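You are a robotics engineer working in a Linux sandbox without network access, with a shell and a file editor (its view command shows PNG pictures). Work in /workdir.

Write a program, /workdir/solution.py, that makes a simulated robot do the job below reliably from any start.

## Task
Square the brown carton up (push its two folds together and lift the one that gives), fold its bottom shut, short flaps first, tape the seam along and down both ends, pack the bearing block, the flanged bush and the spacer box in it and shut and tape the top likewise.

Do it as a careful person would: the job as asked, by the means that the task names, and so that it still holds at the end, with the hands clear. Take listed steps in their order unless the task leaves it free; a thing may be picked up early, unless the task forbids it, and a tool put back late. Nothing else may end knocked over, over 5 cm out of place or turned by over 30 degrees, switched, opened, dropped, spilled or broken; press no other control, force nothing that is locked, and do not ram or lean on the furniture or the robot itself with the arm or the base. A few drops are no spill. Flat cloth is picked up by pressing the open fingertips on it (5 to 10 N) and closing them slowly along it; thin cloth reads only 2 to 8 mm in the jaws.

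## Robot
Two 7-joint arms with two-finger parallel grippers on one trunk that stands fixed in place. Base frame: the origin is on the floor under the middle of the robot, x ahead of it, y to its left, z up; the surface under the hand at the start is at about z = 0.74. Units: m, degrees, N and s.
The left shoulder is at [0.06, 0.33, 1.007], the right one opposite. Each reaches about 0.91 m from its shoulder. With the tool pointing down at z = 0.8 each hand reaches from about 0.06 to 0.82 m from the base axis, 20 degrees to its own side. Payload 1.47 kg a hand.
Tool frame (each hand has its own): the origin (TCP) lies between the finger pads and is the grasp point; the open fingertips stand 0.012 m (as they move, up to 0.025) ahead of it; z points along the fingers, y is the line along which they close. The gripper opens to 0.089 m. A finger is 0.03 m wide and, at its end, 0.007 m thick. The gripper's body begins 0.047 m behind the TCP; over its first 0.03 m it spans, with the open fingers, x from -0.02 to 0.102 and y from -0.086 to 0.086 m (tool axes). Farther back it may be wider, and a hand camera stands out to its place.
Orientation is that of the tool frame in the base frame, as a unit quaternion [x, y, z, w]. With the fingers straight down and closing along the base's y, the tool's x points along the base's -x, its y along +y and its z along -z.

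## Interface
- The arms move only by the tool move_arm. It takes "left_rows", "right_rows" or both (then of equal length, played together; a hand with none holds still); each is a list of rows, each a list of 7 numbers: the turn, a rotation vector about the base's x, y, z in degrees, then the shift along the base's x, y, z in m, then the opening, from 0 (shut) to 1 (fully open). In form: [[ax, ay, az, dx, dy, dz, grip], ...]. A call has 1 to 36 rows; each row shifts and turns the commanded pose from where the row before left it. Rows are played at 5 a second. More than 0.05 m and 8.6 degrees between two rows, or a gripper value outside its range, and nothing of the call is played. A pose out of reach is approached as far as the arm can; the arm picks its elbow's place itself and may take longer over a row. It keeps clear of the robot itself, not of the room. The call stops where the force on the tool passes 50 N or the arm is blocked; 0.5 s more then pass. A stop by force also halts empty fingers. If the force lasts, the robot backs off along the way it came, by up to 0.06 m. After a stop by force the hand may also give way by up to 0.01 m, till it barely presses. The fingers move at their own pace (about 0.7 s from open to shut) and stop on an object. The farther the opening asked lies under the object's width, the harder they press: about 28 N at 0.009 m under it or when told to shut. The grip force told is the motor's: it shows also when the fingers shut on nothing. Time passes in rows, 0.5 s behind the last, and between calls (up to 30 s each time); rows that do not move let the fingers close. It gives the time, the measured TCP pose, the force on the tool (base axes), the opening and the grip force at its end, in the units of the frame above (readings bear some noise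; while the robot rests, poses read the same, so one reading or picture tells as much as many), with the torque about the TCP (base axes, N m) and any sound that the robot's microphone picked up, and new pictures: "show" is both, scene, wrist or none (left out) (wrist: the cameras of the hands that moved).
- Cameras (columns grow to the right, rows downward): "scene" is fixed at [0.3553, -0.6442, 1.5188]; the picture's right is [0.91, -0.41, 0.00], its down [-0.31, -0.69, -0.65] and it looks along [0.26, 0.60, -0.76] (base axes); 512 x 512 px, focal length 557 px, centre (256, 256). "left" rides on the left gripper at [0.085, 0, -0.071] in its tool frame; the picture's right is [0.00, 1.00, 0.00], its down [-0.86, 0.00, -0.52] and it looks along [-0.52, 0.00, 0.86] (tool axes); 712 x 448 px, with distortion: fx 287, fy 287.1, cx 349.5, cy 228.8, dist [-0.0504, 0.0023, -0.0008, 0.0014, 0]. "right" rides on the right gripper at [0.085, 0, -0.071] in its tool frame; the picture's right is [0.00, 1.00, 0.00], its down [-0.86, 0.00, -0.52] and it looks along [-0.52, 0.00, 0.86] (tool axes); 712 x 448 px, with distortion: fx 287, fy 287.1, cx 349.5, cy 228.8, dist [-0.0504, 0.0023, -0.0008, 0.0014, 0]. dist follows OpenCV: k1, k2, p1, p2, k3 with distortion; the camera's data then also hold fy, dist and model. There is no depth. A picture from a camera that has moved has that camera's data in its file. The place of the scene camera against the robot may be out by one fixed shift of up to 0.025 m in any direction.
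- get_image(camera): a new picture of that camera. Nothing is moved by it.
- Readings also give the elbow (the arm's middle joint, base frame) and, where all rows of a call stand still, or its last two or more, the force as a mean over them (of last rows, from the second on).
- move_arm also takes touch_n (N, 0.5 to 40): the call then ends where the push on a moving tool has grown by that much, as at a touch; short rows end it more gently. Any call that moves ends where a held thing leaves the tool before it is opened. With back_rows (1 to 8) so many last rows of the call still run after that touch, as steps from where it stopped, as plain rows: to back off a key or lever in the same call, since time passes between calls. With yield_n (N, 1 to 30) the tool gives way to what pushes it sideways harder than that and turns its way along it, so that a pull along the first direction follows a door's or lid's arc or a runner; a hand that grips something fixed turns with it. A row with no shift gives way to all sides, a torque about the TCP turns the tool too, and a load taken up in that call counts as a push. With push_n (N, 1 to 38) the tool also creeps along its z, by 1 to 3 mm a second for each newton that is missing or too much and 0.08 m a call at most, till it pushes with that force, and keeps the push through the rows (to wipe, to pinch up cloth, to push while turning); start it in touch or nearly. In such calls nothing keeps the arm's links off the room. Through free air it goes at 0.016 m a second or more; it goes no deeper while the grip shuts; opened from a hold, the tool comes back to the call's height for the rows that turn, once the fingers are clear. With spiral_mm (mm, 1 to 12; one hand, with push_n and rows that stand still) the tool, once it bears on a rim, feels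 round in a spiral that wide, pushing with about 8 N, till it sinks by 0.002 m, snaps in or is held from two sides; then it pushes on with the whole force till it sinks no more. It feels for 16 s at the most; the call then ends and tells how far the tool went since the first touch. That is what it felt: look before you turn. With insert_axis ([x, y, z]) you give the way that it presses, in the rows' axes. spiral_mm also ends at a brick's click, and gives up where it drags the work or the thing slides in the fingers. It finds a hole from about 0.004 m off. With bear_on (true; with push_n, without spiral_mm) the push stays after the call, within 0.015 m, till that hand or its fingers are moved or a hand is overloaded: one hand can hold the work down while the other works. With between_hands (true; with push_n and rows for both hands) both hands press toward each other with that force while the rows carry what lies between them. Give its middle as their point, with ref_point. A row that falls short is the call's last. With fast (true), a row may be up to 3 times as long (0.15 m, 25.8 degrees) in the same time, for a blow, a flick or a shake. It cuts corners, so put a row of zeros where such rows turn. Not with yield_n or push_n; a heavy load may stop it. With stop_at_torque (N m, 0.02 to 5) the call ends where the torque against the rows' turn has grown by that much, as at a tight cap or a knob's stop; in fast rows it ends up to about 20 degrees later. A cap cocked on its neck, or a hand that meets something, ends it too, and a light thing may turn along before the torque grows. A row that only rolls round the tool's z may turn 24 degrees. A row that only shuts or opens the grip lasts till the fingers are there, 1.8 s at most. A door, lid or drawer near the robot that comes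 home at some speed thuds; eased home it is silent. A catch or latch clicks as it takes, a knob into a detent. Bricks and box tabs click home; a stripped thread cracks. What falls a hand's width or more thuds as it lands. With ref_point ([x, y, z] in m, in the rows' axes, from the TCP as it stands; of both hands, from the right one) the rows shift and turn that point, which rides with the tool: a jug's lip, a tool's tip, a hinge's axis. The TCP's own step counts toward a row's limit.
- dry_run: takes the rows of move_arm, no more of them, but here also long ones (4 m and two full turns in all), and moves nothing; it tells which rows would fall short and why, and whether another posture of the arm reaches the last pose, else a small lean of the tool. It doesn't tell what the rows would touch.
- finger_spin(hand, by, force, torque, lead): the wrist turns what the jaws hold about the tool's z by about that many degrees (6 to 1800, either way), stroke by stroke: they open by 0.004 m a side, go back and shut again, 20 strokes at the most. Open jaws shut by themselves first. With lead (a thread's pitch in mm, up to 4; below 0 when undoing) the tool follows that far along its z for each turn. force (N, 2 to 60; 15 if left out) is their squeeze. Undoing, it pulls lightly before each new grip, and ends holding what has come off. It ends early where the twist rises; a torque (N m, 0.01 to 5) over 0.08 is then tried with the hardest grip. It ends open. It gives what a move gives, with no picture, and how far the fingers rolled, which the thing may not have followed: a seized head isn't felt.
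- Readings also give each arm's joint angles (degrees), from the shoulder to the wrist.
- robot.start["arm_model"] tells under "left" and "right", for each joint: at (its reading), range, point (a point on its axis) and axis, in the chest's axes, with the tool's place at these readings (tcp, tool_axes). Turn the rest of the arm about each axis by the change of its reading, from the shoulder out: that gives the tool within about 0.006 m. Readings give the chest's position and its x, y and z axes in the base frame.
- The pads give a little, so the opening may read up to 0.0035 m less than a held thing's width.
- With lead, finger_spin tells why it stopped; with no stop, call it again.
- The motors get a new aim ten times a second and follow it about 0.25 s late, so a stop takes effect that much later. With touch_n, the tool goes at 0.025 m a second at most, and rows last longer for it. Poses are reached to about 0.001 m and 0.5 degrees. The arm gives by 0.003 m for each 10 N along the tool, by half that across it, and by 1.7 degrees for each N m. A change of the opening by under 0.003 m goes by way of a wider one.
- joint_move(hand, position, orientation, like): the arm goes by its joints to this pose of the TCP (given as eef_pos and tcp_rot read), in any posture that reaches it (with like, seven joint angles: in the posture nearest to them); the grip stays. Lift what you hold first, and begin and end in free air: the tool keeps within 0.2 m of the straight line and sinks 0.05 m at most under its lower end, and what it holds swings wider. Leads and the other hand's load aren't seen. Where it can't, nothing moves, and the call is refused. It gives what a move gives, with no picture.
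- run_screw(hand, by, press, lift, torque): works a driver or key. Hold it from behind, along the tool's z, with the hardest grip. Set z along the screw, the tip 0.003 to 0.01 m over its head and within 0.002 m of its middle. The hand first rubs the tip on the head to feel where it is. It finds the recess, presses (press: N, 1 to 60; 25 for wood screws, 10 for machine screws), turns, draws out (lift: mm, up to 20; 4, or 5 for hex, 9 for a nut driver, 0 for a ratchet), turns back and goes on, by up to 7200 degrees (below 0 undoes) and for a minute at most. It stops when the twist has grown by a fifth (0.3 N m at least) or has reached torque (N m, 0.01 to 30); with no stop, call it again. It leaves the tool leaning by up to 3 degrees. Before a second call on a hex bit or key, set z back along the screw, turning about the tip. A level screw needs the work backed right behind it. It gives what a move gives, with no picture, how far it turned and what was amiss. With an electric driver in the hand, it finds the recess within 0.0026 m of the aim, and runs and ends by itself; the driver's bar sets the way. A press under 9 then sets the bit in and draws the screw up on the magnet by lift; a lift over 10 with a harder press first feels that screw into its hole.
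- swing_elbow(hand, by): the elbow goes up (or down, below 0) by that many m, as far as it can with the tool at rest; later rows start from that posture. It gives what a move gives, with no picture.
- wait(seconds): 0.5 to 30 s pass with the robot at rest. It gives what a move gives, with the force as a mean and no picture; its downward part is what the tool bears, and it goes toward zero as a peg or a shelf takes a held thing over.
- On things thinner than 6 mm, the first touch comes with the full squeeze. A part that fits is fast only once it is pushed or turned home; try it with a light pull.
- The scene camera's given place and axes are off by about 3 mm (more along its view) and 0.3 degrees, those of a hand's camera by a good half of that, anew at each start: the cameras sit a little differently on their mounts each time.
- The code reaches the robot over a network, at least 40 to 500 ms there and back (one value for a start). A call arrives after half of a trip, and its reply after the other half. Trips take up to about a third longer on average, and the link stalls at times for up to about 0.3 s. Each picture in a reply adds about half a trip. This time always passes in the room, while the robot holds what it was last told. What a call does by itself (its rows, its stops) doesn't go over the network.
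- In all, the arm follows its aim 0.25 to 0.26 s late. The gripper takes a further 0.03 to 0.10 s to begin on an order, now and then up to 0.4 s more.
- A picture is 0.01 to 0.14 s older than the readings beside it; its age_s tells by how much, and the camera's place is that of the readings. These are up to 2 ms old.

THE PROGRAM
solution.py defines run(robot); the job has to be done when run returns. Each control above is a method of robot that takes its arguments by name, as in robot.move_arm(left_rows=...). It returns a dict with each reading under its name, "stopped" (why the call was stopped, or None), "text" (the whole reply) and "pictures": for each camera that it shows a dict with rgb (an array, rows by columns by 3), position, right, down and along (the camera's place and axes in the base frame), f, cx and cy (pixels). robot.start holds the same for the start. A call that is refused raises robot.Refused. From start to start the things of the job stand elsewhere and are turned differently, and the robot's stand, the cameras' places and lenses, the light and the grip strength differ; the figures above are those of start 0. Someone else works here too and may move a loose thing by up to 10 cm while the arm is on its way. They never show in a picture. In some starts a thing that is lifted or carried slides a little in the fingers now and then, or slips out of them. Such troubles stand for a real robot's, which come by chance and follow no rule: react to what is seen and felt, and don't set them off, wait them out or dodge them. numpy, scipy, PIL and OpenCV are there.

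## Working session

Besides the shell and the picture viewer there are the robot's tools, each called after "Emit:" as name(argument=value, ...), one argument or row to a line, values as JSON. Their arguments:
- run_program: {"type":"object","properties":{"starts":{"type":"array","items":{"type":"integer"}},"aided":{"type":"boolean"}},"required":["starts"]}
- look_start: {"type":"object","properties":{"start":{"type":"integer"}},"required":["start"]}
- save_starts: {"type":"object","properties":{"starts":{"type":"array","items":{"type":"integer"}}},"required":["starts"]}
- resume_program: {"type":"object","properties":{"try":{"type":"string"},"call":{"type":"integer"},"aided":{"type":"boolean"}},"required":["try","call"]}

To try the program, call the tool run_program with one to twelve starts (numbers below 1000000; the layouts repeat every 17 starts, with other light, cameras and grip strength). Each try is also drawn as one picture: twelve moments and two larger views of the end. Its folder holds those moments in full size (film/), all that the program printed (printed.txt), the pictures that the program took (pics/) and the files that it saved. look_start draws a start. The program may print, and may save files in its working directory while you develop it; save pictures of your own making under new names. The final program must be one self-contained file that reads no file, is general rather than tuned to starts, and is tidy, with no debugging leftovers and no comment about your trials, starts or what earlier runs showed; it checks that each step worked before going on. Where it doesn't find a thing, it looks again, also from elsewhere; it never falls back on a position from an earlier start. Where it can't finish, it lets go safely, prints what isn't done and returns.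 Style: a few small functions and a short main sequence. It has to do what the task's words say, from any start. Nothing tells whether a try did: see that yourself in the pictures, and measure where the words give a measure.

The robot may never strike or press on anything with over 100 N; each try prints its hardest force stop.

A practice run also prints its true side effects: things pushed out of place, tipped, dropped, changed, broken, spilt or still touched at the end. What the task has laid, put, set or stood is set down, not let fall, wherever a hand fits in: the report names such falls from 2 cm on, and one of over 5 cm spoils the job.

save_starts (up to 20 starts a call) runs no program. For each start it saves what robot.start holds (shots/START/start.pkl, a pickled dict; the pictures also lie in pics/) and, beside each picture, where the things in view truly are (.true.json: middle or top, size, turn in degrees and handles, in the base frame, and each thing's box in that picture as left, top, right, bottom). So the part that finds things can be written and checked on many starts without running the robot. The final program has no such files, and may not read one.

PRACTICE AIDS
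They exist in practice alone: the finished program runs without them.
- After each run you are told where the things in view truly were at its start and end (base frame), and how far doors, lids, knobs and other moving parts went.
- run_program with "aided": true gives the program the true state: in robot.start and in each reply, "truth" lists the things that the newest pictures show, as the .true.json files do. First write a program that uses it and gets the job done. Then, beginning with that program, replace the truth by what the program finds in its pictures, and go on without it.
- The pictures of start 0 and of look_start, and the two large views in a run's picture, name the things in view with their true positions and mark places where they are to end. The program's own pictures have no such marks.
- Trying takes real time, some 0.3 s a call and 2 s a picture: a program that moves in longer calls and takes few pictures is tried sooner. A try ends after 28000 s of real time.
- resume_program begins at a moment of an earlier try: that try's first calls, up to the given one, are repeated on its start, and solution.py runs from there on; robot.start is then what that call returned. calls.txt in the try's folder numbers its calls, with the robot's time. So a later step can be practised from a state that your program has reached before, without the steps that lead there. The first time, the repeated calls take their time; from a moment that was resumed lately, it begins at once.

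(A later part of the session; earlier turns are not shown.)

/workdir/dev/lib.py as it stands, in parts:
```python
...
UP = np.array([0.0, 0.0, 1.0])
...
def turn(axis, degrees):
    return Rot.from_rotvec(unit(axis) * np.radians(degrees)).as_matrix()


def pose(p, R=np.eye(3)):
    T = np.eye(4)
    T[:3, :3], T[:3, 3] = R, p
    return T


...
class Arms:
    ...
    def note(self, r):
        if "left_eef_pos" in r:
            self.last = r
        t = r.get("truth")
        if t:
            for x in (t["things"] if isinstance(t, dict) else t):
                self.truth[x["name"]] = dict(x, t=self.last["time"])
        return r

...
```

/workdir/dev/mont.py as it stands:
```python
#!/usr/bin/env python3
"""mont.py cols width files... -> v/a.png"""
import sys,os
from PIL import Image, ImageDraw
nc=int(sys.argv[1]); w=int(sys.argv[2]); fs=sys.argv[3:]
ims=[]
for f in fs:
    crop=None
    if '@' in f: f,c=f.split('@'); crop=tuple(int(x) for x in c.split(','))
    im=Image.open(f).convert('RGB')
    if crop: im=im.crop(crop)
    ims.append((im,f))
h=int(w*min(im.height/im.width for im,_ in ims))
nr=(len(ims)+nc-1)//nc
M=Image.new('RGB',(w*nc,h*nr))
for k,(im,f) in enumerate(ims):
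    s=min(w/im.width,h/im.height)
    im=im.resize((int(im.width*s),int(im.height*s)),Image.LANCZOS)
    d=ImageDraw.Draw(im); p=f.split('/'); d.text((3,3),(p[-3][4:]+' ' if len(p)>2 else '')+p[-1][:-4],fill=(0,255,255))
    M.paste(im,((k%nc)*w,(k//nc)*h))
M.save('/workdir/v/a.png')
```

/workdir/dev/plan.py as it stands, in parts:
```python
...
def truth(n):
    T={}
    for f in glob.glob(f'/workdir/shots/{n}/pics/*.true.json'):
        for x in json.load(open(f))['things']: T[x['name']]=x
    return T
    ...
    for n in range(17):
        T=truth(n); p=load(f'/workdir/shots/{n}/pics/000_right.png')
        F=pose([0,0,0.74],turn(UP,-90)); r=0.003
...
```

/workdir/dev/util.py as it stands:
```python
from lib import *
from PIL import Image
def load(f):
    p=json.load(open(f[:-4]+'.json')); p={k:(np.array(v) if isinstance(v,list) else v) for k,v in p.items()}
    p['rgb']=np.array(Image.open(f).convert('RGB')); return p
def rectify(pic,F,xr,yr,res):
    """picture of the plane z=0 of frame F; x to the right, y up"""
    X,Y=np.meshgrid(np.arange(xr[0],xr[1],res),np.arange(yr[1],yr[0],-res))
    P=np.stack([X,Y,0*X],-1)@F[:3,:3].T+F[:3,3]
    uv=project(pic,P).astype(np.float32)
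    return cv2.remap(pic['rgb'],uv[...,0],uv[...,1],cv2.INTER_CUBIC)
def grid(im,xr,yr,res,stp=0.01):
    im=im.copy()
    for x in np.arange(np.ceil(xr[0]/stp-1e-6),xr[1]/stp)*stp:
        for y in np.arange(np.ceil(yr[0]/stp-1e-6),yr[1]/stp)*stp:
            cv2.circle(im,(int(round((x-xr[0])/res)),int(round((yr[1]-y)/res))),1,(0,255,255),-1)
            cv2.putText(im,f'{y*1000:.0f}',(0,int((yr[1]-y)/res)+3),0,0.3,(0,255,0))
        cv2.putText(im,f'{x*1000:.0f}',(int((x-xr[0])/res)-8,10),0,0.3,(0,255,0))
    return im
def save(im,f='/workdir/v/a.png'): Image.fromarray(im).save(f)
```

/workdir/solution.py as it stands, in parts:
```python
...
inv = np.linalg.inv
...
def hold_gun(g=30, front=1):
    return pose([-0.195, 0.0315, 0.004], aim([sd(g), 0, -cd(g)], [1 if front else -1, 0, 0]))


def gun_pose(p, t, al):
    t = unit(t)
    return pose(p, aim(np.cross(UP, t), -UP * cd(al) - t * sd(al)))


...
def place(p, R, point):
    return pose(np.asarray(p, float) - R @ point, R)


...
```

```bash
cd /workdir; python3 dev/plan.py; python3 - <<'E'
import json
for x in json.load(open('/workdir/shots/0/pics/000_scene.true.json'))['things']: print(json.dumps(x)[:420])
E
```

```text
 0 | 0.60 -0.14  -96 | ? | ? | 0.73  0.14  -59 | 0.67  0.05   69 | 0.49  0.10  -81
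 1 | 0.66 -0.11  -90 | ? | ? | 0.74  0.16 -142 | 0.54  0.13  -24 | 0.53  0.21   -3
 2 | 0.52 -0.15  -90 | ? | ? | 0.59  0.09  -56 | 0.46  0.09 -140 | 0.51  0.01    6
 3 | 0.64 -0.12 -125 | ? | ? | 0.70  0.09   69 | 0.55  0.19   48 | 0.59  0.10 -146
 4 | 0.53 -0.01 -100 | ? | ? | 0.50  0.19   91 | 0.42  0.23  -29 | 0.66  0.09  -24
 5 | 0.63  0.01  -90 | 0.63 -0.41   10 | ? | 0.68  0.14    7 | 0.75  0.32   25 | 0.83  0.24   -4
 6 | ? | ? | ? | 0.56  0.09  -71 | 0.61 -0.01  144 | 0.74  0.15 -127
 7 | 0.63 -0.01  -94 | 0.55 -0.38   31 | ? | 0.45  0.12  150 | 0.68  0.24  152 | 0.46  0.24  177
 8 | 0.66 -0.17 -101 | ? | ? | 0.65  0.03  131 | 0.53  0.02  -95 | 0.60  0.16  -90
 9 | 0.58 -0.02 -118 | 0.56 -0.36   -3 | ? | 0.65  0.30  -60 | 0.40  0.29 -172 | 0.62  0.17 -163
10 | 0.53 -0.14  -71 | ? | ? | 0.45  0.06   19 | 0.58  0.08  158 | 0.59  0.23  -86
11 | 0.50 -0.06  -82 | ? | ? | 0.50  0.13   -6 | 0.50  0.29  -32 | 0.69  0.16  -45
12 | 0.66  0.01  -91 | ? | ? | 0.64  0.17   21 | 0.51  0.26  -15 | 0.64  0.28 -175
13 | 0.64 -0.12  -75 | ? | ? | 0.69  0.06  108 | 0.78  0.05   17 | 0.58  0.12  -26
14 | 0.56 -0.07  -73 | ? | ? | 0.40  0.18  112 | 0.57  0.10   80 | 0.54  0.19  -43
15 | 0.45 -0.02  -91 | ? | 0.78 -0.05  -87 | 0.45  0.17 -163 | 0.58  0.19  -93 | 0.65  0.32    9
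16 | 0.63 -0.14  -90 | ? | ? | 0.45  0.11  -87 | 0.55  0.03   26 | 0.77  0.00   84
{"name": "brown carton", "centre": [0.596, -0.143, 0.742], "size": [0.2, 0.101, 0.004], "yaw": -96.0, "tilt": 0, "foot_top_z": [0.74, 0.743]}
{"name": "bearing block", "centre": [0.726, 0.14, 0.753], "size": [0.07, 0.04, 0.026], "yaw": -59.0, "tilt": 0, "foot_top_z": [0.74, 0.766], "box": [243, 163, 282, 195]}
{"name": "brown carton inside", "top": [0.552, -0.138, 0.818], "size": [0.188, 0.138], "yaw": -96.0}
{"name": "flanged bush", "centre": [0.668, 0.048, 0.755], "size": [0.046, 0.046, 0.03], "yaw": 69.0, "tilt": 0, "foot_top_z": [0.74, 0.77], "box": [243, 203, 266, 229]}
{"name": "spacer box", "centre": [0.49, 0.099, 0.755], "size": [0.07, 0.045, 0.03], "yaw": -81.0, "tilt": 0, "foot_top_z": [0.74, 0.77], "box": [139, 204, 178, 241]}
{"name": "brown carton back bottom flap", "centre": [0.492, -0.283, 0.751], "handles": [[0.46, -0.312, 0.751]], "moves": "turns", "axis": [-0.1, -0.99, 0.0], "pivot": [0.53, -0.287, 0.751], "now": 0.0, "shut_open": [90.0, 0.0], "box": [197, 334, 283, 462]}
{"name": "brown carton front bottom flap", "centre": [0.508, -0.134, 0.742], "handles": [[0.481, -0.098, 0.742]], "moves": "turns", "axis": [0.1, 0.99, 0.0], "pivot": [0.546, -0.137, 0.742], "now": 0.0, "shut_open": [90.0, 0.0], "box": [176, 279, 241, 373]}
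{"name": "brown carton left bottom flap", "centre": [0.514, -0.109, 0.748], "handles": [[0.482, -0.13, 0.749]], "moves": "turns", "axis": [-0.1, -0.99, 0.03], "pivot": [0.552, -0.113, 0.748], "now": 0.0, "shut_open": [90.0, 0.0], "box": [178, 268, 243, 343]}
{"name": "brown carton right bottom flap", "centre": [0.494, -0.308, 0.744], "handles": [[0.467, -0.281, 0.744]], "moves": "turns", "axis": [0.1, 0.99, -0.03], "pivot": [0.532, -0.312, 0.744], "now": -0.0, "shut_open": [90.0, 0.0], "box": [234, 446, 283, 463]}
{"name": "brown carton back wall", "centre": [0.581, -0.292, 0.751], "moves": "turns", "axis": [-0.99, 0.1, 0.0], "pivot": [0.571, -0.391, 0.749], "now": 178.0, "shut_open": [90.0, 0.0], "box": [241, 315, 351, 448]}
{"name": "brown carton left wall", "centre": [0.599, -0.118, 0.748], "moves": "turns", "axis": [-0.99, 0.1, 0.0], "pivot": [0.591, -0.192, 0.749], "now": 2.0, "shut_open": [90.0, 0.0], "box": [219, 254, 298, 331]}
{"name": "brown carton right wall", "centre": [0.578, -0.317, 0.744], "moves": "turns", "axis": [-0.99, 0.1, 0.0], "pivot": [0.586, -0.242, 0.743], "now": 2.0, "shut_open": [90.0, 0.0], "box": [286, 427, 348, 448]}
{"name": "brown carton back top flap", "centre": [0.669, -0.301, 0.751], "handles": [[0.699, -0.304, 0.751]], "moves": "turns", "axis": [0.1, 0.99, 0.0], "pivot": [0.631, -0.297, 0.751], "now": 0.0, "shut_open": [90.0, 0.0], "box": [301, 305, 397, 423]}
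{"name": "brown carton left top flap", "centre": [0.683, -0.126, 0.748], "handles": [[0.713, -0.129, 0.748]], "moves": "turns", "axis": [0.1, 0.99, -0.03], "pivot": [0.645, -0.122, 0.748], "now": 0.0, "shut_open": [90.0, 0.0], "box": [269, 245, 339, 316]}
{"name": "brown carton front top flap", "centre": [0.684, -0.152, 0.742], "handles": [[0.714, -0.155, 0.742]], "moves": "turns", "axis": [-0.1, -0.99, 0.0], "pivot": [0.646, -0.148, 0.742], "now": 0.0, "shut_open": [90.0, 0.0], "box": [300, 246, 340, 317]}
{"name": "brown carton right top flap", "centre": [0.663, -0.325, 0.744], "handles": [[0.692, -0.328, 0.744]], "moves": "turns", "axis": [-0.1, -0.99, 0.03], "pivot": [0.625, -0.321, 0.744], "now": -0.0, "shut_open": [90.0, 0.0], "box": [351, 409, 394, 424]}
```

View /workdir/v/a.png

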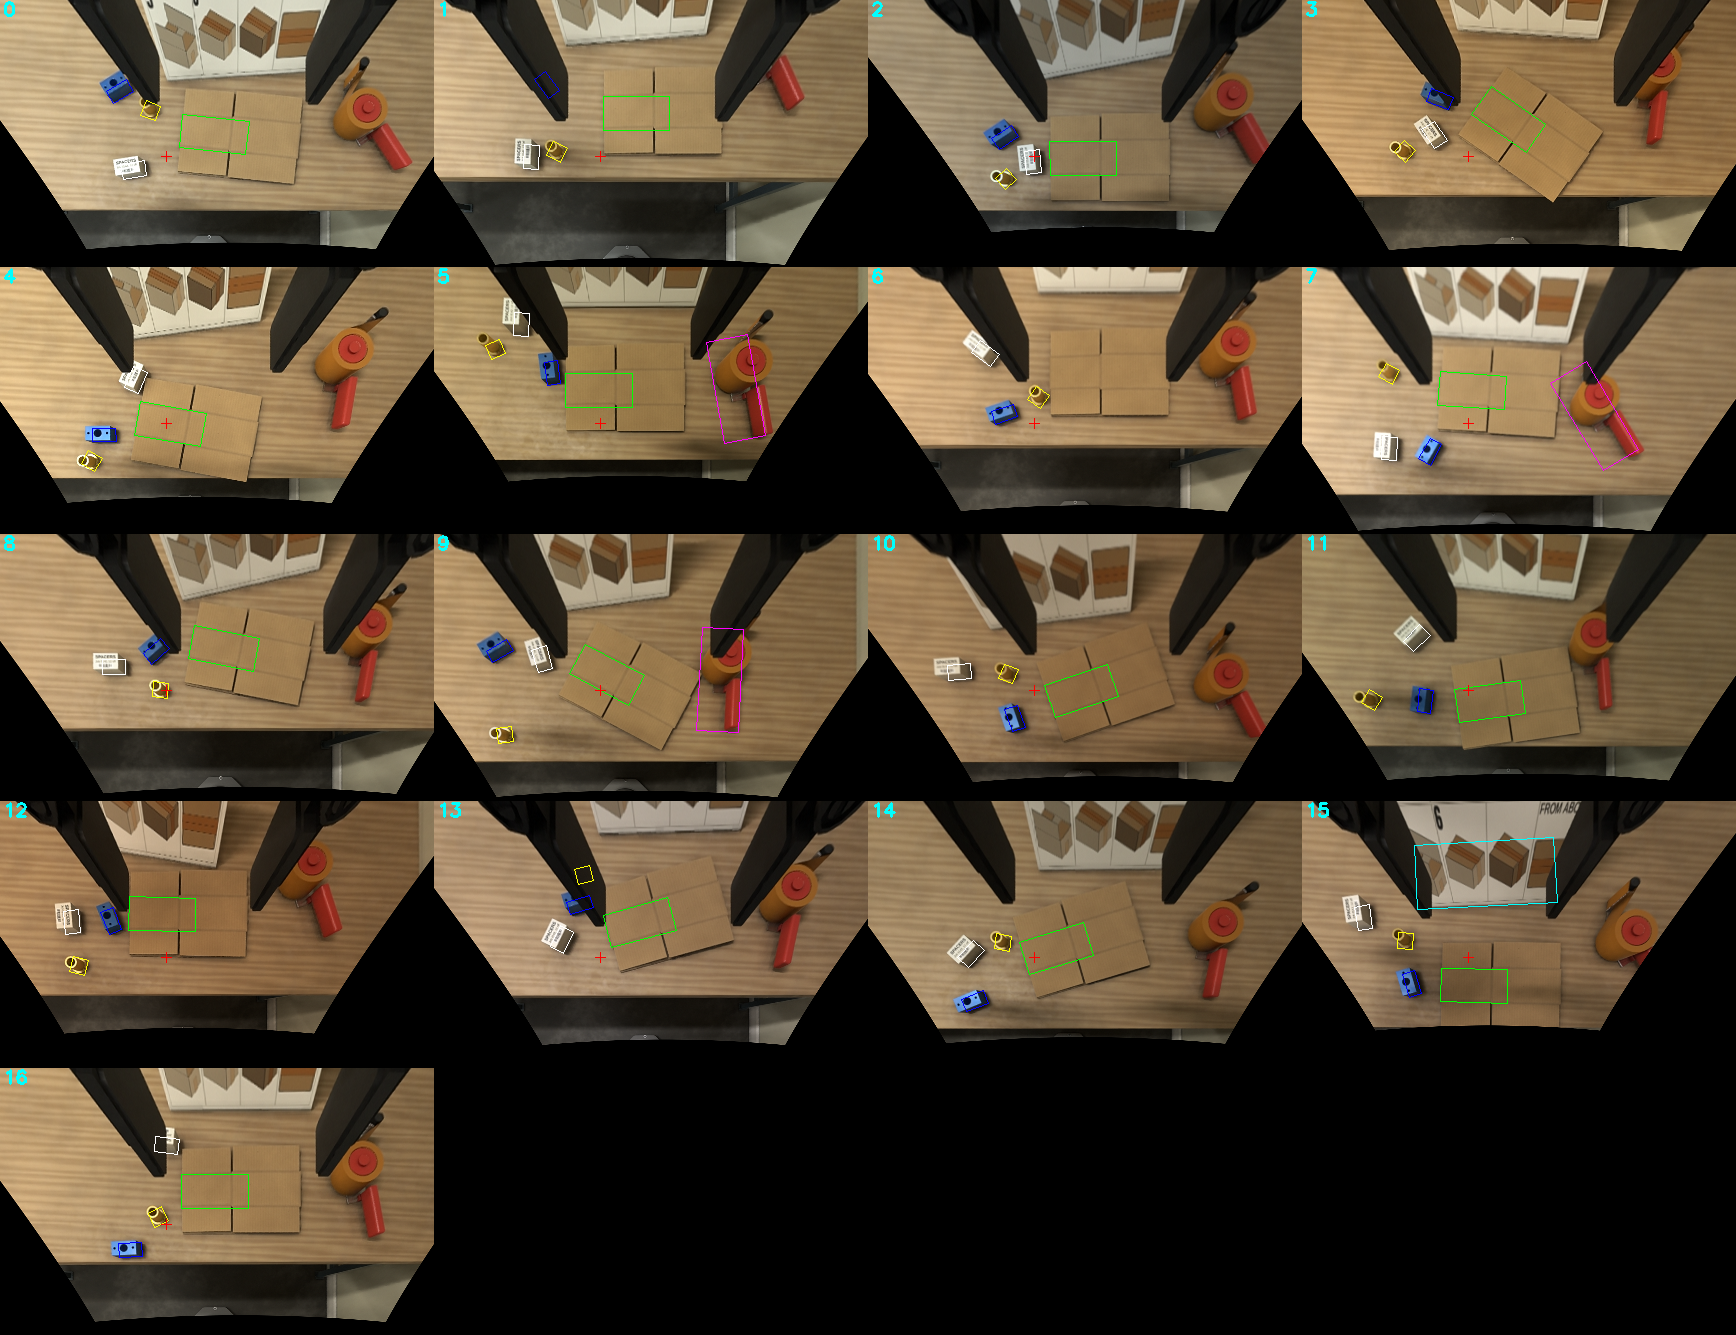

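```bash
cd /workdir; ls runs; ls runs/001*/pics runs/026*/pics; ls v; cat dev/e1.py | head -30
```

```text
002_start5
003_start0
004_start0
005_start0
006_start0
007_start5
008_start5
009_start5
010_start5
011_start5
012_start5
013_start5
014_start5
015_start5
016_start5
017_start5
018_start5
019_start5
020_start5
021_start5
022_start5
023_start5
024_start5
025_start5
026_start5
027_start5
runs/026_start5/pics:
236_left.json
236_left.png
254_scene.json
254_scene.png
267_left.json
267_left.png
a.png
all_left.png
all_right.png
all_scene.png

def run(robot):
    import os, time
    print(os.getcwd(), os.listdir('.'))
    A = Arms(robot)
    print([k for k in robot.start], type(robot.start.get('truth')))
    print(list(A.truth))
    # gun closeups (start 5)
    t0=time.time()
    r = A.go("right", pose([0.62, -0.40, 0.93], aim([-0.5,0,-0.86],[-1,0,0])), show="wrist")
    print(time.time()-t0)
    print(r["text"]); print(r.get('truth'))
    r = A.go("right", pose([0.72, -0.39, 0.84], aim([-0.5,0,-0.86],[-1,0,0])), show="wrist"); A.say()
    r = A.go("right", pose([0.62, -0.40, 0.95], down(0))); A.say()
    r = A.go("right", pose([0.75, -0.33, 0.80], turn([1,0,0],-25)@down(-90)), show="wrist"); A.say()
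    r = A.go("right", pose([0.75, -0.33, 0.95], down(-90)),pose([0.5, -0.12, 0.95], down(0))); A.say()
    # left hand looks at the right gripper
    r = A.go("left", pose([0.5, 0.12, 0.93], aim([0,-0.86,0.1],[0,0,1])), show="both"); A.say()
    r = A.go("right", pose([0.5, -0.12, 0.95], down(90))); A.look("left"); A.say()
    A.jaws("right",0); A.look("left"); A.say()
    print(A.last["text"])ls: cannot access 'runs/001*/pics': No such file or directory
```

```bash
cd /workdir; python3 dev/mont.py 3 600 start0/pics/000_scene.png start0/pics/000_left.png start0/pics/000_right.png runs/026_start5/pics/236_left.png runs/026_start5/pics/254_scene.png runs/026_start5/pics/267_left.png
```

```text
(no output)
```

View /workdir/v/a.png

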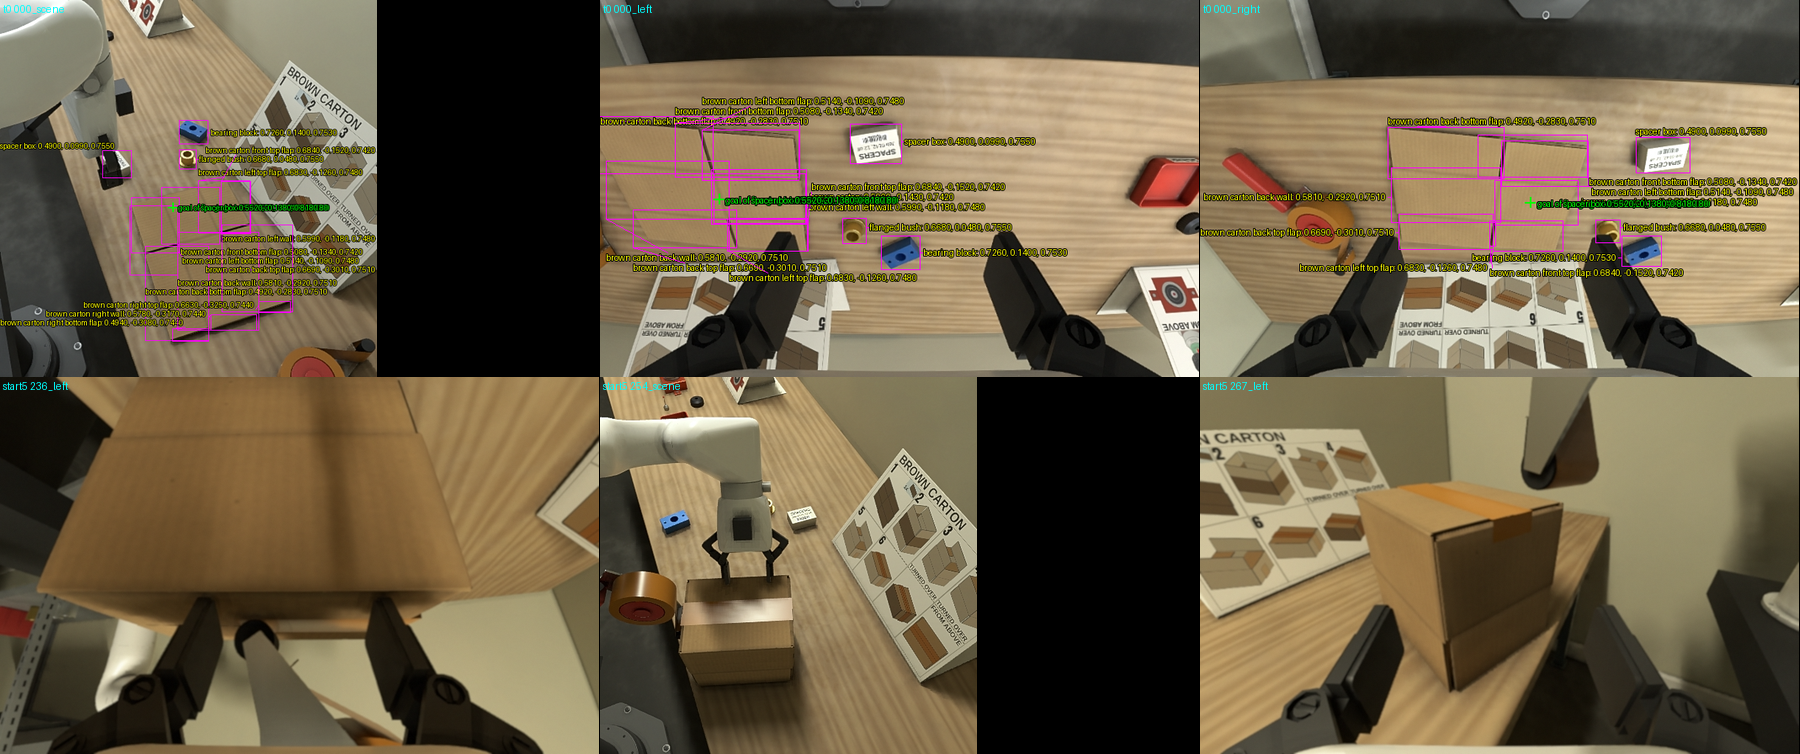

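```bash
cd /workdir/dev; cat > c1.py <<'E'
from plan import *
import pickle
rows=[]
for n in (0,2,5,11,13,16):
    T=truth(n); p=load(f'/workdir/shots/{n}/pics/000_right.png')
    F=pose([0,0,0.74],turn(UP,-90)); r=0.002
    im=rectify(p,F,(-0.4,0.75),(0.3,0.95),r).astype(np.float32)
    L=np.log(cv2.GaussianBlur(im,(0,0),1)+8)
    ok=(im[...,0]>im[...,2]*1.25)&(im[...,0]>50)
    L-=np.median(L[ok],0)
    u=L[...,0]-L[...,1]; v=L[...,2]-L[...,1]
    g=lambda a,s: np.repeat(np.clip(128+a*s,0,255)[...,None],3,2)
    rows.append(np.hstack([im,g(u,900),g(v,500)]).astype(np.uint8))
    print(n,np.median(im[ok],0))
save(np.vstack(rows))
for n in range(17):
    T=truth(n); S=pickle.load(open(f'/workdir/shots/{n}/start.pkl','rb'))
    print(n,T['flanged bush']['foot_top_z'],S['chest position'],S['left_eef_pos'],S['right_eef_pos'],S['left_tcp_rot'])
E
python3 c1.py
```

```text
0 [171. 145. 103.]
2 [130. 111.  83.]
5 [146. 117.  73.]
11 [122. 101.  68.]
13 [148. 117.  84.]
16 [155. 122.  82.]
0 [0.74, 0.77] [-0.0001, 0.0, 1.0071] [0.445, 0.1269, 1.0449] [0.4187, -0.1973, 1.077] [-0.001, 1.0, 0.0, 0.0]
1 [0.74, 0.77] [-0.0001, -0.0001, 1.0072] [0.5837, 0.2656, 0.981] [0.3719, -0.1231, 1.0775] [-0.001, 1.0, 0.0, 0.0]
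2 [0.74, 0.77] [0.0, 0.0002, 1.0071] [0.4472, 0.1189, 1.0098] [0.4507, -0.2069, 0.9831] [0.0, 1.0, 0.0, 0.0]
3 [0.74, 0.77] [0.0, -0.0, 1.0071] [0.4229, 0.1879, 1.0076] [0.4155, -0.2038, 1.0818] [0.0, 1.0, 0.0, 0.0]
4 [0.74, 0.77] [-0.0001, -0.0, 1.0069] [0.4585, 0.2311, 1.01] [0.4513, -0.1022, 1.0417] [0.0, 1.0, 0.0, 0.0]
5 [0.74, 0.77] [0.0, -0.0, 1.007] [0.3708, 0.2771, 1.0816] [0.5085, -0.082, 1.0046] [0.0, 1.0, 0.0, 0.0]
6 [0.74, 0.77] [-0.0001, -0.0001, 1.0068] [0.4429, 0.1339, 0.9818] [0.4259, -0.1811, 1.0448] [0.0, 1.0, 0.0, 0.0]
7 [0.74, 0.77] [0.0001, 0.0002, 1.007] [0.4512, 0.3012, 1.0741] [0.3758, -0.1106, 1.0811] [-0.001, 1.0, 0.0, 0.0]
8 [0.74, 0.77] [-0.0, -0.0, 1.007] [0.4395, 0.145, 1.0359] [0.3876, -0.2533, 1.082] [0.0, 1.0, 0.0, 0.0]
9 [0.74, 0.77] [-0.0, -0.0001, 1.0071] [0.4479, 0.3155, 1.0494] [0.3755, -0.1115, 1.0644] [0.0, 1.0, 0.0, 0.0]
10 [0.74, 0.77] [0.0002, -0.0, 1.0069] [0.4378, 0.1502, 1.0613] [0.4143, -0.2067, 1.0357] [0.0, 1.0, 0.0, 0.0]
11 [0.74, 0.77] [-0.0001, 0.0001, 1.0069] [0.5416, 0.3338, 0.9913] [0.4256, -0.1821, 1.0665] [-0.001, 1.0, 0.0, 0.001]
12 [0.74, 0.77] [-0.0002, -0.0001, 1.0074] [0.4082, 0.218, 1.0343] [0.4575, -0.0693, 1.0212] [-0.001, 1.0, 0.0, 0.001]
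13 [0.74, 0.77] [-0.0002, -0.0, 1.0071] [0.4405, 0.1411, 1.0344] [0.4215, -0.1914, 1.0114] [0.0, 1.0, 0.0, 0.0]
14 [0.74, 0.77] [0.0001, -0.0, 1.007] [0.4365, 0.261, 1.0712] [0.4354, -0.1575, 1.0627] [0.0, 1.0, 0.0, 0.0]
15 [0.74, 0.77] [-0.0, 0.0002, 1.007] [0.5645, 0.3435, 0.9847] [0.459, -0.0588, 0.9859] [0.0, 1.0, 0.0, 0.0]
16 [0.74, 0.77] [0.0001, -0.0002, 1.007] [0.3735, 0.1178, 1.0756] [0.4049, -0.2241, 1.0788] [0.0, 1.0, 0.0, 0.0]
```

View /workdir/v/a.png

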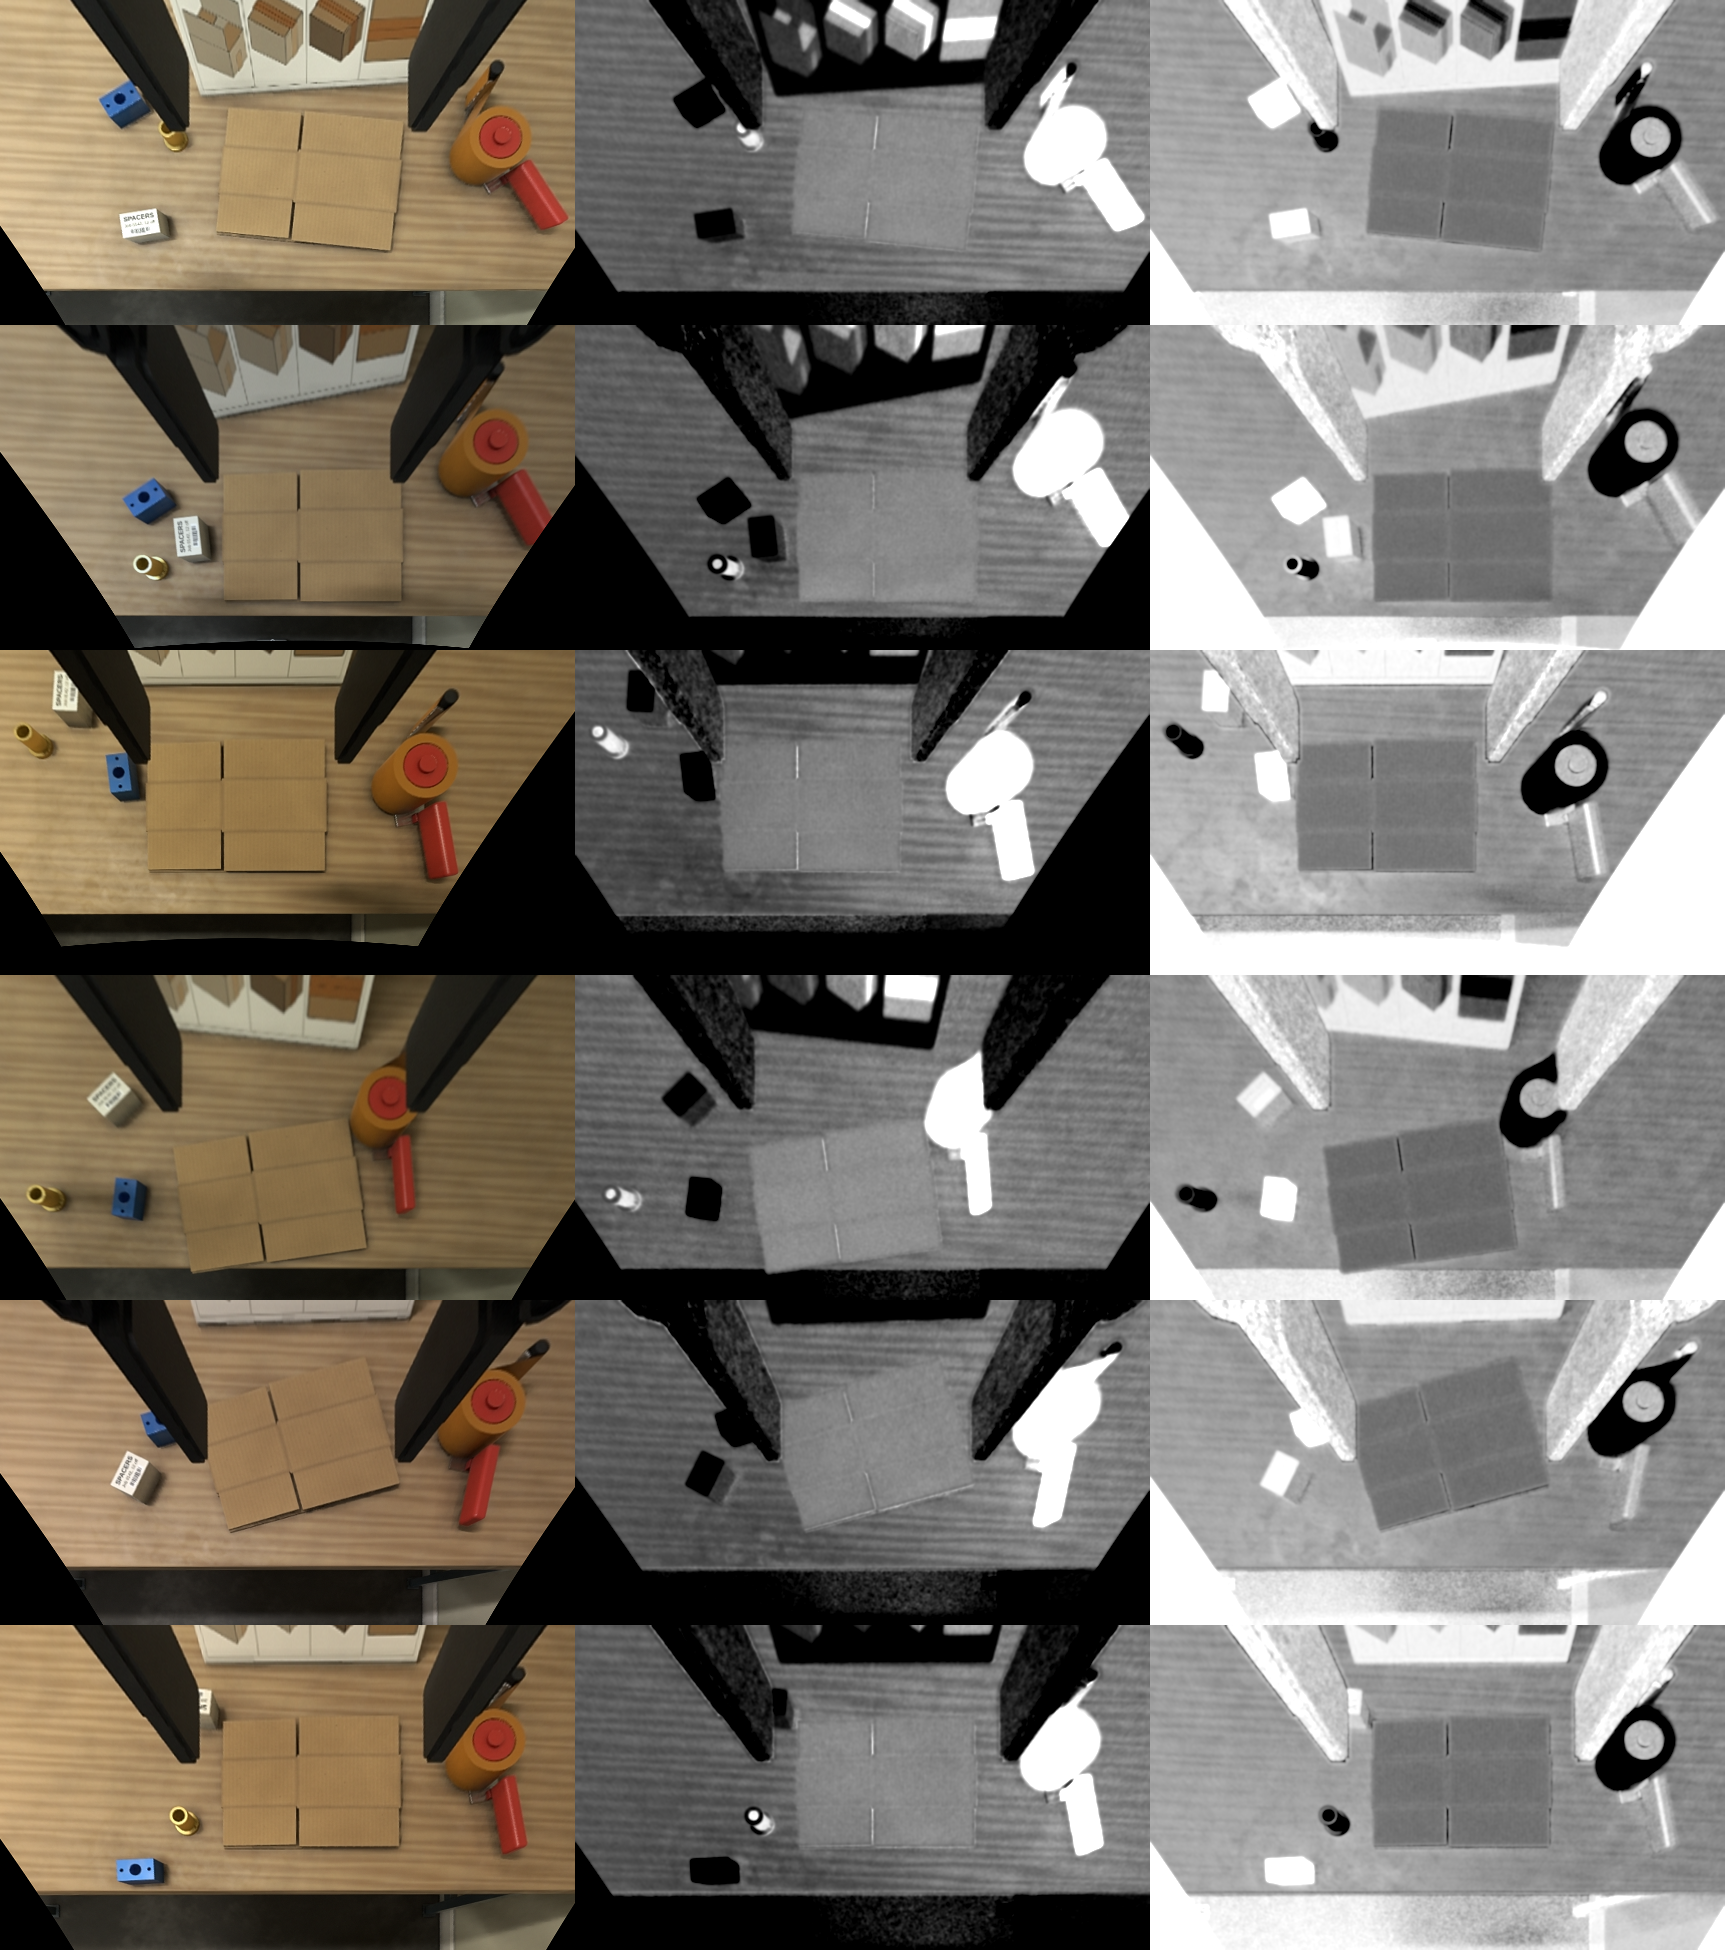

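```bash
mkdir -p /workdir/src; cd /workdir/src
cat > a_geo.py <<'E'
"""Erects the brown carton, tapes its bottom, packs three parts in it and tapes its top."""
import cv2
import numpy as np
from numpy.linalg import inv, norm
from scipy.spatial.transform import Rotation

X, Y, UP = np.eye(3)
SIDE = {"left": 1, "right": -1}
TABLE = 0.74
POSTURE = [25.0, 10.0, -15.0, 110.0, 10.0, 60.0, 0.0]

# The carton: half its inner length and width, half the height of its long and short walls.
LENGTH, WIDTH, LONG_WALL, SHORT_WALL = 0.1, 0.075, 0.0505, 0.047
FLAP, BOARD = 0.075, 0.0035
LID = LONG_WALL + BOARD


class Trouble(Exception):
    """A step did not work."""


class Slipped(Trouble):
    """What a hand carried has left it."""


def need(condition, trouble):
    if not condition:
        raise Trouble(trouble)


# ---------------------------------------------------------------- geometry

def sin(degrees):
    return np.sin(np.radians(degrees))


def cos(degrees):
    return np.cos(np.radians(degrees))


def pose(position=(0, 0, 0), axes=np.eye(3)):
    frame = np.eye(4)
    frame[:3, :3], frame[:3, 3] = axes, position
    return frame


def shift(x=0.0, y=0.0, z=0.0):
    return pose([x, y, z])


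def turn(degrees, axis=UP):
    return pose(axes=Rotation.from_rotvec(axis * np.radians(degrees)).as_matrix())


def aim(z, x):
    """The turn whose z axis is z and whose x axis is nearest to x."""
    z, y = np.divide(z, norm(z)), np.cross(z, x) / norm(np.cross(z, x))
    return pose(axes=np.column_stack([np.cross(y, z), y, z]))


def above(frame, height):
    return shift(z=height) @ frame


def heading(frame):
    return np.degrees(np.arctan2(frame[1, 0], frame[0, 0]))


def step(a, b):
    """The turn and shift from pose a to pose b, as a row has them."""
    return np.r_[np.degrees(Rotation.from_matrix(b[:3, :3] @ a[:3, :3].T).as_rotvec()), b[:3, 3] - a[:3, 3]]


def apart(a, b):
    return norm(a[:3, 3] - b[:3, 3])


def between(a, b, share):
    """A level pose part of the way from a to b."""
    return pose(step(a, b)[3:] * share) @ a @ turn(step(a, b)[2] * share)


def wrist(tool):
    """A tool pose as lean, roll and position; blending these never winds the wrist up."""
    axis = np.cross(-UP, tool[:3, 2])
    lean = axis * np.arccos(np.clip(-tool[2, 2], -1, 1)) / max(norm(axis), 1e-9)
    return np.r_[np.degrees(lean), heading(Rotation.from_rotvec(-lean).as_matrix() @ tool[:3, :3]), tool[:3, 3]]


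def from_wrist(values):
    return pose(values[4:], Rotation.from_rotvec(np.radians(values[:3])).as_matrix()) @ turn(values[3]) @ aim(-UP, X)


def fingertips(y, z, lean, camera, grip):
    """The tool, leaning towards +y, with one edge of its fingertips at (0, y, z).

    The edge is that on the camera's side, which is towards +y (camera = 1) or -y (camera = -1).
    """
    ahead = np.interp(grip, [0, 0.5, 0.65, 0.8, 1], [0.0245, 0.0237, 0.0216, 0.0185, 0.0126])
    return shift(0, y, z) @ aim([0, -sin(lean), -cos(lean)], camera * Y) @ shift(-0.015, 0, -ahead)


def watching(eye, target):
    """The tool pose that has the hand's camera at eye, looking at target."""
    along = np.subtract(target, eye)
    return pose(eye) @ aim(along, np.cross(along, X)) @ inv(shift(0.085, 0, -0.071) @ aim([-0.517, 0, 0.856], Y))


def in_reach(hand, tool):
    x, y, z, _ = inv(tool) @ [0.06, 0.33 * SIDE[hand], 1.007, 1]
    return np.hypot(np.hypot(x, y) - 0.076, z + 0.247) < 0.62 and -150 < wrist(tool)[3] * SIDE[hand] < 120


E
cat > b_arms.py <<'E'
# ---------------------------------------------------------------- moving

class Arms:
    """Moves the hands through poses and keeps the newest readings."""

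    def __init__(self, robot):
        self.robot, self.reply, self.heard, self.carrying = robot, robot.start, [], False
        self.goal = {hand: self.at(hand) for hand in SIDE}
        self.grip = dict.fromkeys(SIDE, 1.0)

    def at(self, hand):
        return pose(self.reply[hand + "_eef_pos"], Rotation.from_quat(self.reply[hand + "_tcp_rot"]).as_matrix())

    def force(self, hand):
        return np.array(self.reply.get(hand + "_mean force", self.reply[hand + "_force"]))

    def width(self, hand):
        return self.reply[hand + "_width"]

    def move(self, ways, speed=0.2, grip=None, settle=False, **options):
        """Takes each hand in ways through its list of poses, the hands in step."""
        if grip is not None:
            self.grip.update(dict.fromkeys(ways, float(grip)))
        path, last = [], np.array([wrist(self.goal[hand]) for hand in ways])
        for poses in zip(*ways.values()):
            change = np.array([wrist(tool) for tool in poses]) - last
            count = max(max(norm(c[4:]) * 5 / speed, (norm(c[:3]) + abs(c[3])) / 8.5) for c in change)
            path += [[from_wrist(w) for w in last + change * share] for share in np.linspace(0, 1, int(count) + 2)[1:]]
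            last = last + change
        path += path[-1:] * (3 if settle else 0)
        while path:
            count = len(path) if len(path) <= 36 else 32
            stopped = self.play(list(ways), path[:count], options)
            if "left the tool" in stopped:
                if self.carrying:
                    raise Slipped(stopped)
                row = int(stopped.split("row ")[1].split()[0])
                return self.move(dict(zip(ways, zip(*path[row - 1:]))), speed, **options)
            if stopped:
                return need("as was asked" in stopped, stopped)
            path = path[count:]

    def play(self, hands, path, options):
        rows = {hand + "_rows": [] for hand in hands}
        for poses in path:
            for hand, tool in zip(hands, poses):
                rows[hand + "_rows"].append(step(self.goal[hand], tool).tolist() + [self.grip[hand]])
                self.goal[hand] = tool
        self.reply = self.robot.move_arm(**rows, **options)
        self.heard += self.reply["text"].partition("heard: ")[2].partition("\n")[0].split(", ")
        for hand in SIDE:
            fell_short = apart(self.goal[hand], self.at(hand)) > 0.006 + 0.001 * norm(self.force(hand))
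            if fell_short or self.reply["stopped"]:
                self.goal[hand] = self.at(hand)
        return self.reply["stopped"] or ""

    def go(self, hand, *poses, **how):
        self.move({hand: poses or [self.goal[hand]]}, **how)

    def both(self, place, values, **how):
        """Moves both hands through place(side, value) for each of the values."""
        self.move({hand: [place(side, value) for value in values] for hand, side in SIDE.items()}, **how)

    def unwind(self, hand, tool):
        """Goes to a pose in free air with the arm in its easiest posture."""
        self.reply = self.robot.joint_move(hand=hand, position=tool[:3, 3].tolist(), like=POSTURE,
                                           orientation=Rotation.from_matrix(tool[:3, :3]).as_quat().tolist())
        self.goal[hand] = self.at(hand) if self.reply["stopped"] else tool
        need(not self.reply["stopped"], self.reply["stopped"])

    def look(self, *hands):
        self.move({hand: [self.goal[hand]] for hand in hands})
        return [tinted(self.robot.get_image(camera=hand)["pictures"][hand]) for hand in hands]


E
cat > c_see.py <<'E'
# ---------------------------------------------------------------- seeing

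def tinted(picture):
    """Adds log brightness, redness and blueness, all relative to the brown of table and carton."""
    red, green, blue = cv2.split(np.log(cv2.GaussianBlur(np.float32(picture["rgb"]), (0, 0), 0.8) + 8))
    tints = np.dstack([green, red - green, blue - green])
    brown = (red - blue > 0.2) & (red - green < 0.35) & (green > 4)
    return dict(picture, tints=tints - np.median(tints[brown | ~brown.any()], axis=0))


def lens(picture):
    matrix = np.array([[picture["f"], 0, picture["cx"]], [0, picture["fy"], picture["cy"]], [0, 0, 1]])
    return matrix, np.array(picture["dist"], float), np.array([picture["right"], picture["down"], picture["along"]])


def on_level(picture, pixels, height):
    """Where the pixels' rays meet the level that high over the table."""
    matrix, distortion, axes = lens(picture)
    flat = cv2.undistortPoints(np.float64(pixels).reshape(-1, 1, 2), matrix, distortion)[:, 0]
    rays, eye = np.c_[flat, np.ones(len(flat))] @ axes, np.array(picture["position"])
    return np.float32(eye[:2] + rays[:, :2] * (eye[2] - TABLE - height) / np.maximum(-rays[:, 2:], 0.05))


def blobs(picture, colour):
    mask = cv2.morphologyEx(np.uint8(colour(*cv2.split(picture["tints"]))), cv2.MORPH_OPEN, np.ones((3, 3)))
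    return [c for c in cv2.findContours(mask, cv2.RETR_EXTERNAL, cv2.CHAIN_APPROX_NONE)[0] if len(c) > 20]


def wood(bright, red, blue):
    return (bright > -0.6) & (abs(red) < 0.08) & (abs(blue) < 0.15)


def white(bright, red, blue):
    return (bright > -0.2) & (red < -0.07) & (red > -0.35) & (blue > 0.16)


def find_room(pictures):
    """The x of the table's near edge, and that of the leaflet's foot."""
    def nearest(colour):
        outlines = [on_level(picture, blob, 0) for picture in pictures for blob in blobs(picture, colour)]
        points = np.vstack([[[1.0, 0]]] + [o for o in outlines if cv2.contourArea(o) > 0.02])
        return points[abs(points[:, 1]) < 0.25, 0]
    edge, foot = nearest(wood).min(), nearest(white)
    return edge, foot[foot > min(edge + 0.2, 0.99)].min()


def find_part(pictures, name):
    return None


def find_gun(pictures):
    return None


def find_carton(pictures, shape, guess):
    return None


E
cat > d_job.py <<'E'
# ---------------------------------------------------------------- the work place

# Each part's size, then its place along the carton's seam, the side of the hand's camera there
# and the lean of the tool, which keeps the gripper off the end walls.
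PARTS = {"flanged bush": ((0.03, 0.03, 0.03), 0.0, -1, 13),
         "bearing block": ((0.07, 0.04, 0.026), -0.057, 1, -20),
         "spacer box": ((0.07, 0.045, 0.03), 0.057, -1, -20)}


class Job:
    """The arms, the work place and where each thing was last seen."""

    def __init__(self, robot):
        self.arms, self.seen = Arms(robot), {}
        self.work = self.carton = None


def find(pictures, name):
    return find_part(pictures, name) if name in PARTS else find_gun(pictures)


def overview(side, x=0.5, y=0.25):
    return watching([x, side * y - 0.05, 1.2], [x + 0.06, side * y - 0.05, TABLE])


def search(job, hand, name):
    """Looks for a thing from high up, from one place after the other."""
    for x, y in (0.5, 0.3), (0.6, 0.45), (0.42, 0.5), (0.6, 0.2):
        job.arms.go(hand, overview(SIDE[hand], x, y), grip=1)
        job.seen[name] = find(job.arms.look(hand), name)
        if job.seen[name] is not None:
            return
    raise Trouble(f"the {name} is not to be seen")


def survey(job):
    arms = job.arms
    for hand, side in SIDE.items():
        arms.unwind(hand, overview(side))
    pictures = arms.look(*SIDE)
    for name in (*PARTS, "tape gun"):
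        job.seen[name] = find(pictures, name)
        if job.seen[name] is None:
            search(job, "left" if name in PARTS else "right", name)
    edge, foot = find_room(pictures)
    gun_y = (job.seen["tape gun"] @ shift(-0.105, 0.06))[1, 3]
    job.work = shift(min(foot - 0.19, max(0.56, edge + 0.14)), max(0.0, gun_y + 0.39), TABLE)
    job.carton = find_carton(pictures, "flat", job.work)


def withdraw(job):
    """Brings both hands up beside the work place, their cameras on it."""
    middle = job.work[:3, 3]
    rest = {hand: [watching(middle + [0, 0.27 * side, 0.45], middle + [-0.04, 0, 0.08])] for hand, side in SIDE.items()}
    job.arms.move(rest, grip=1)
    for hand in SIDE:
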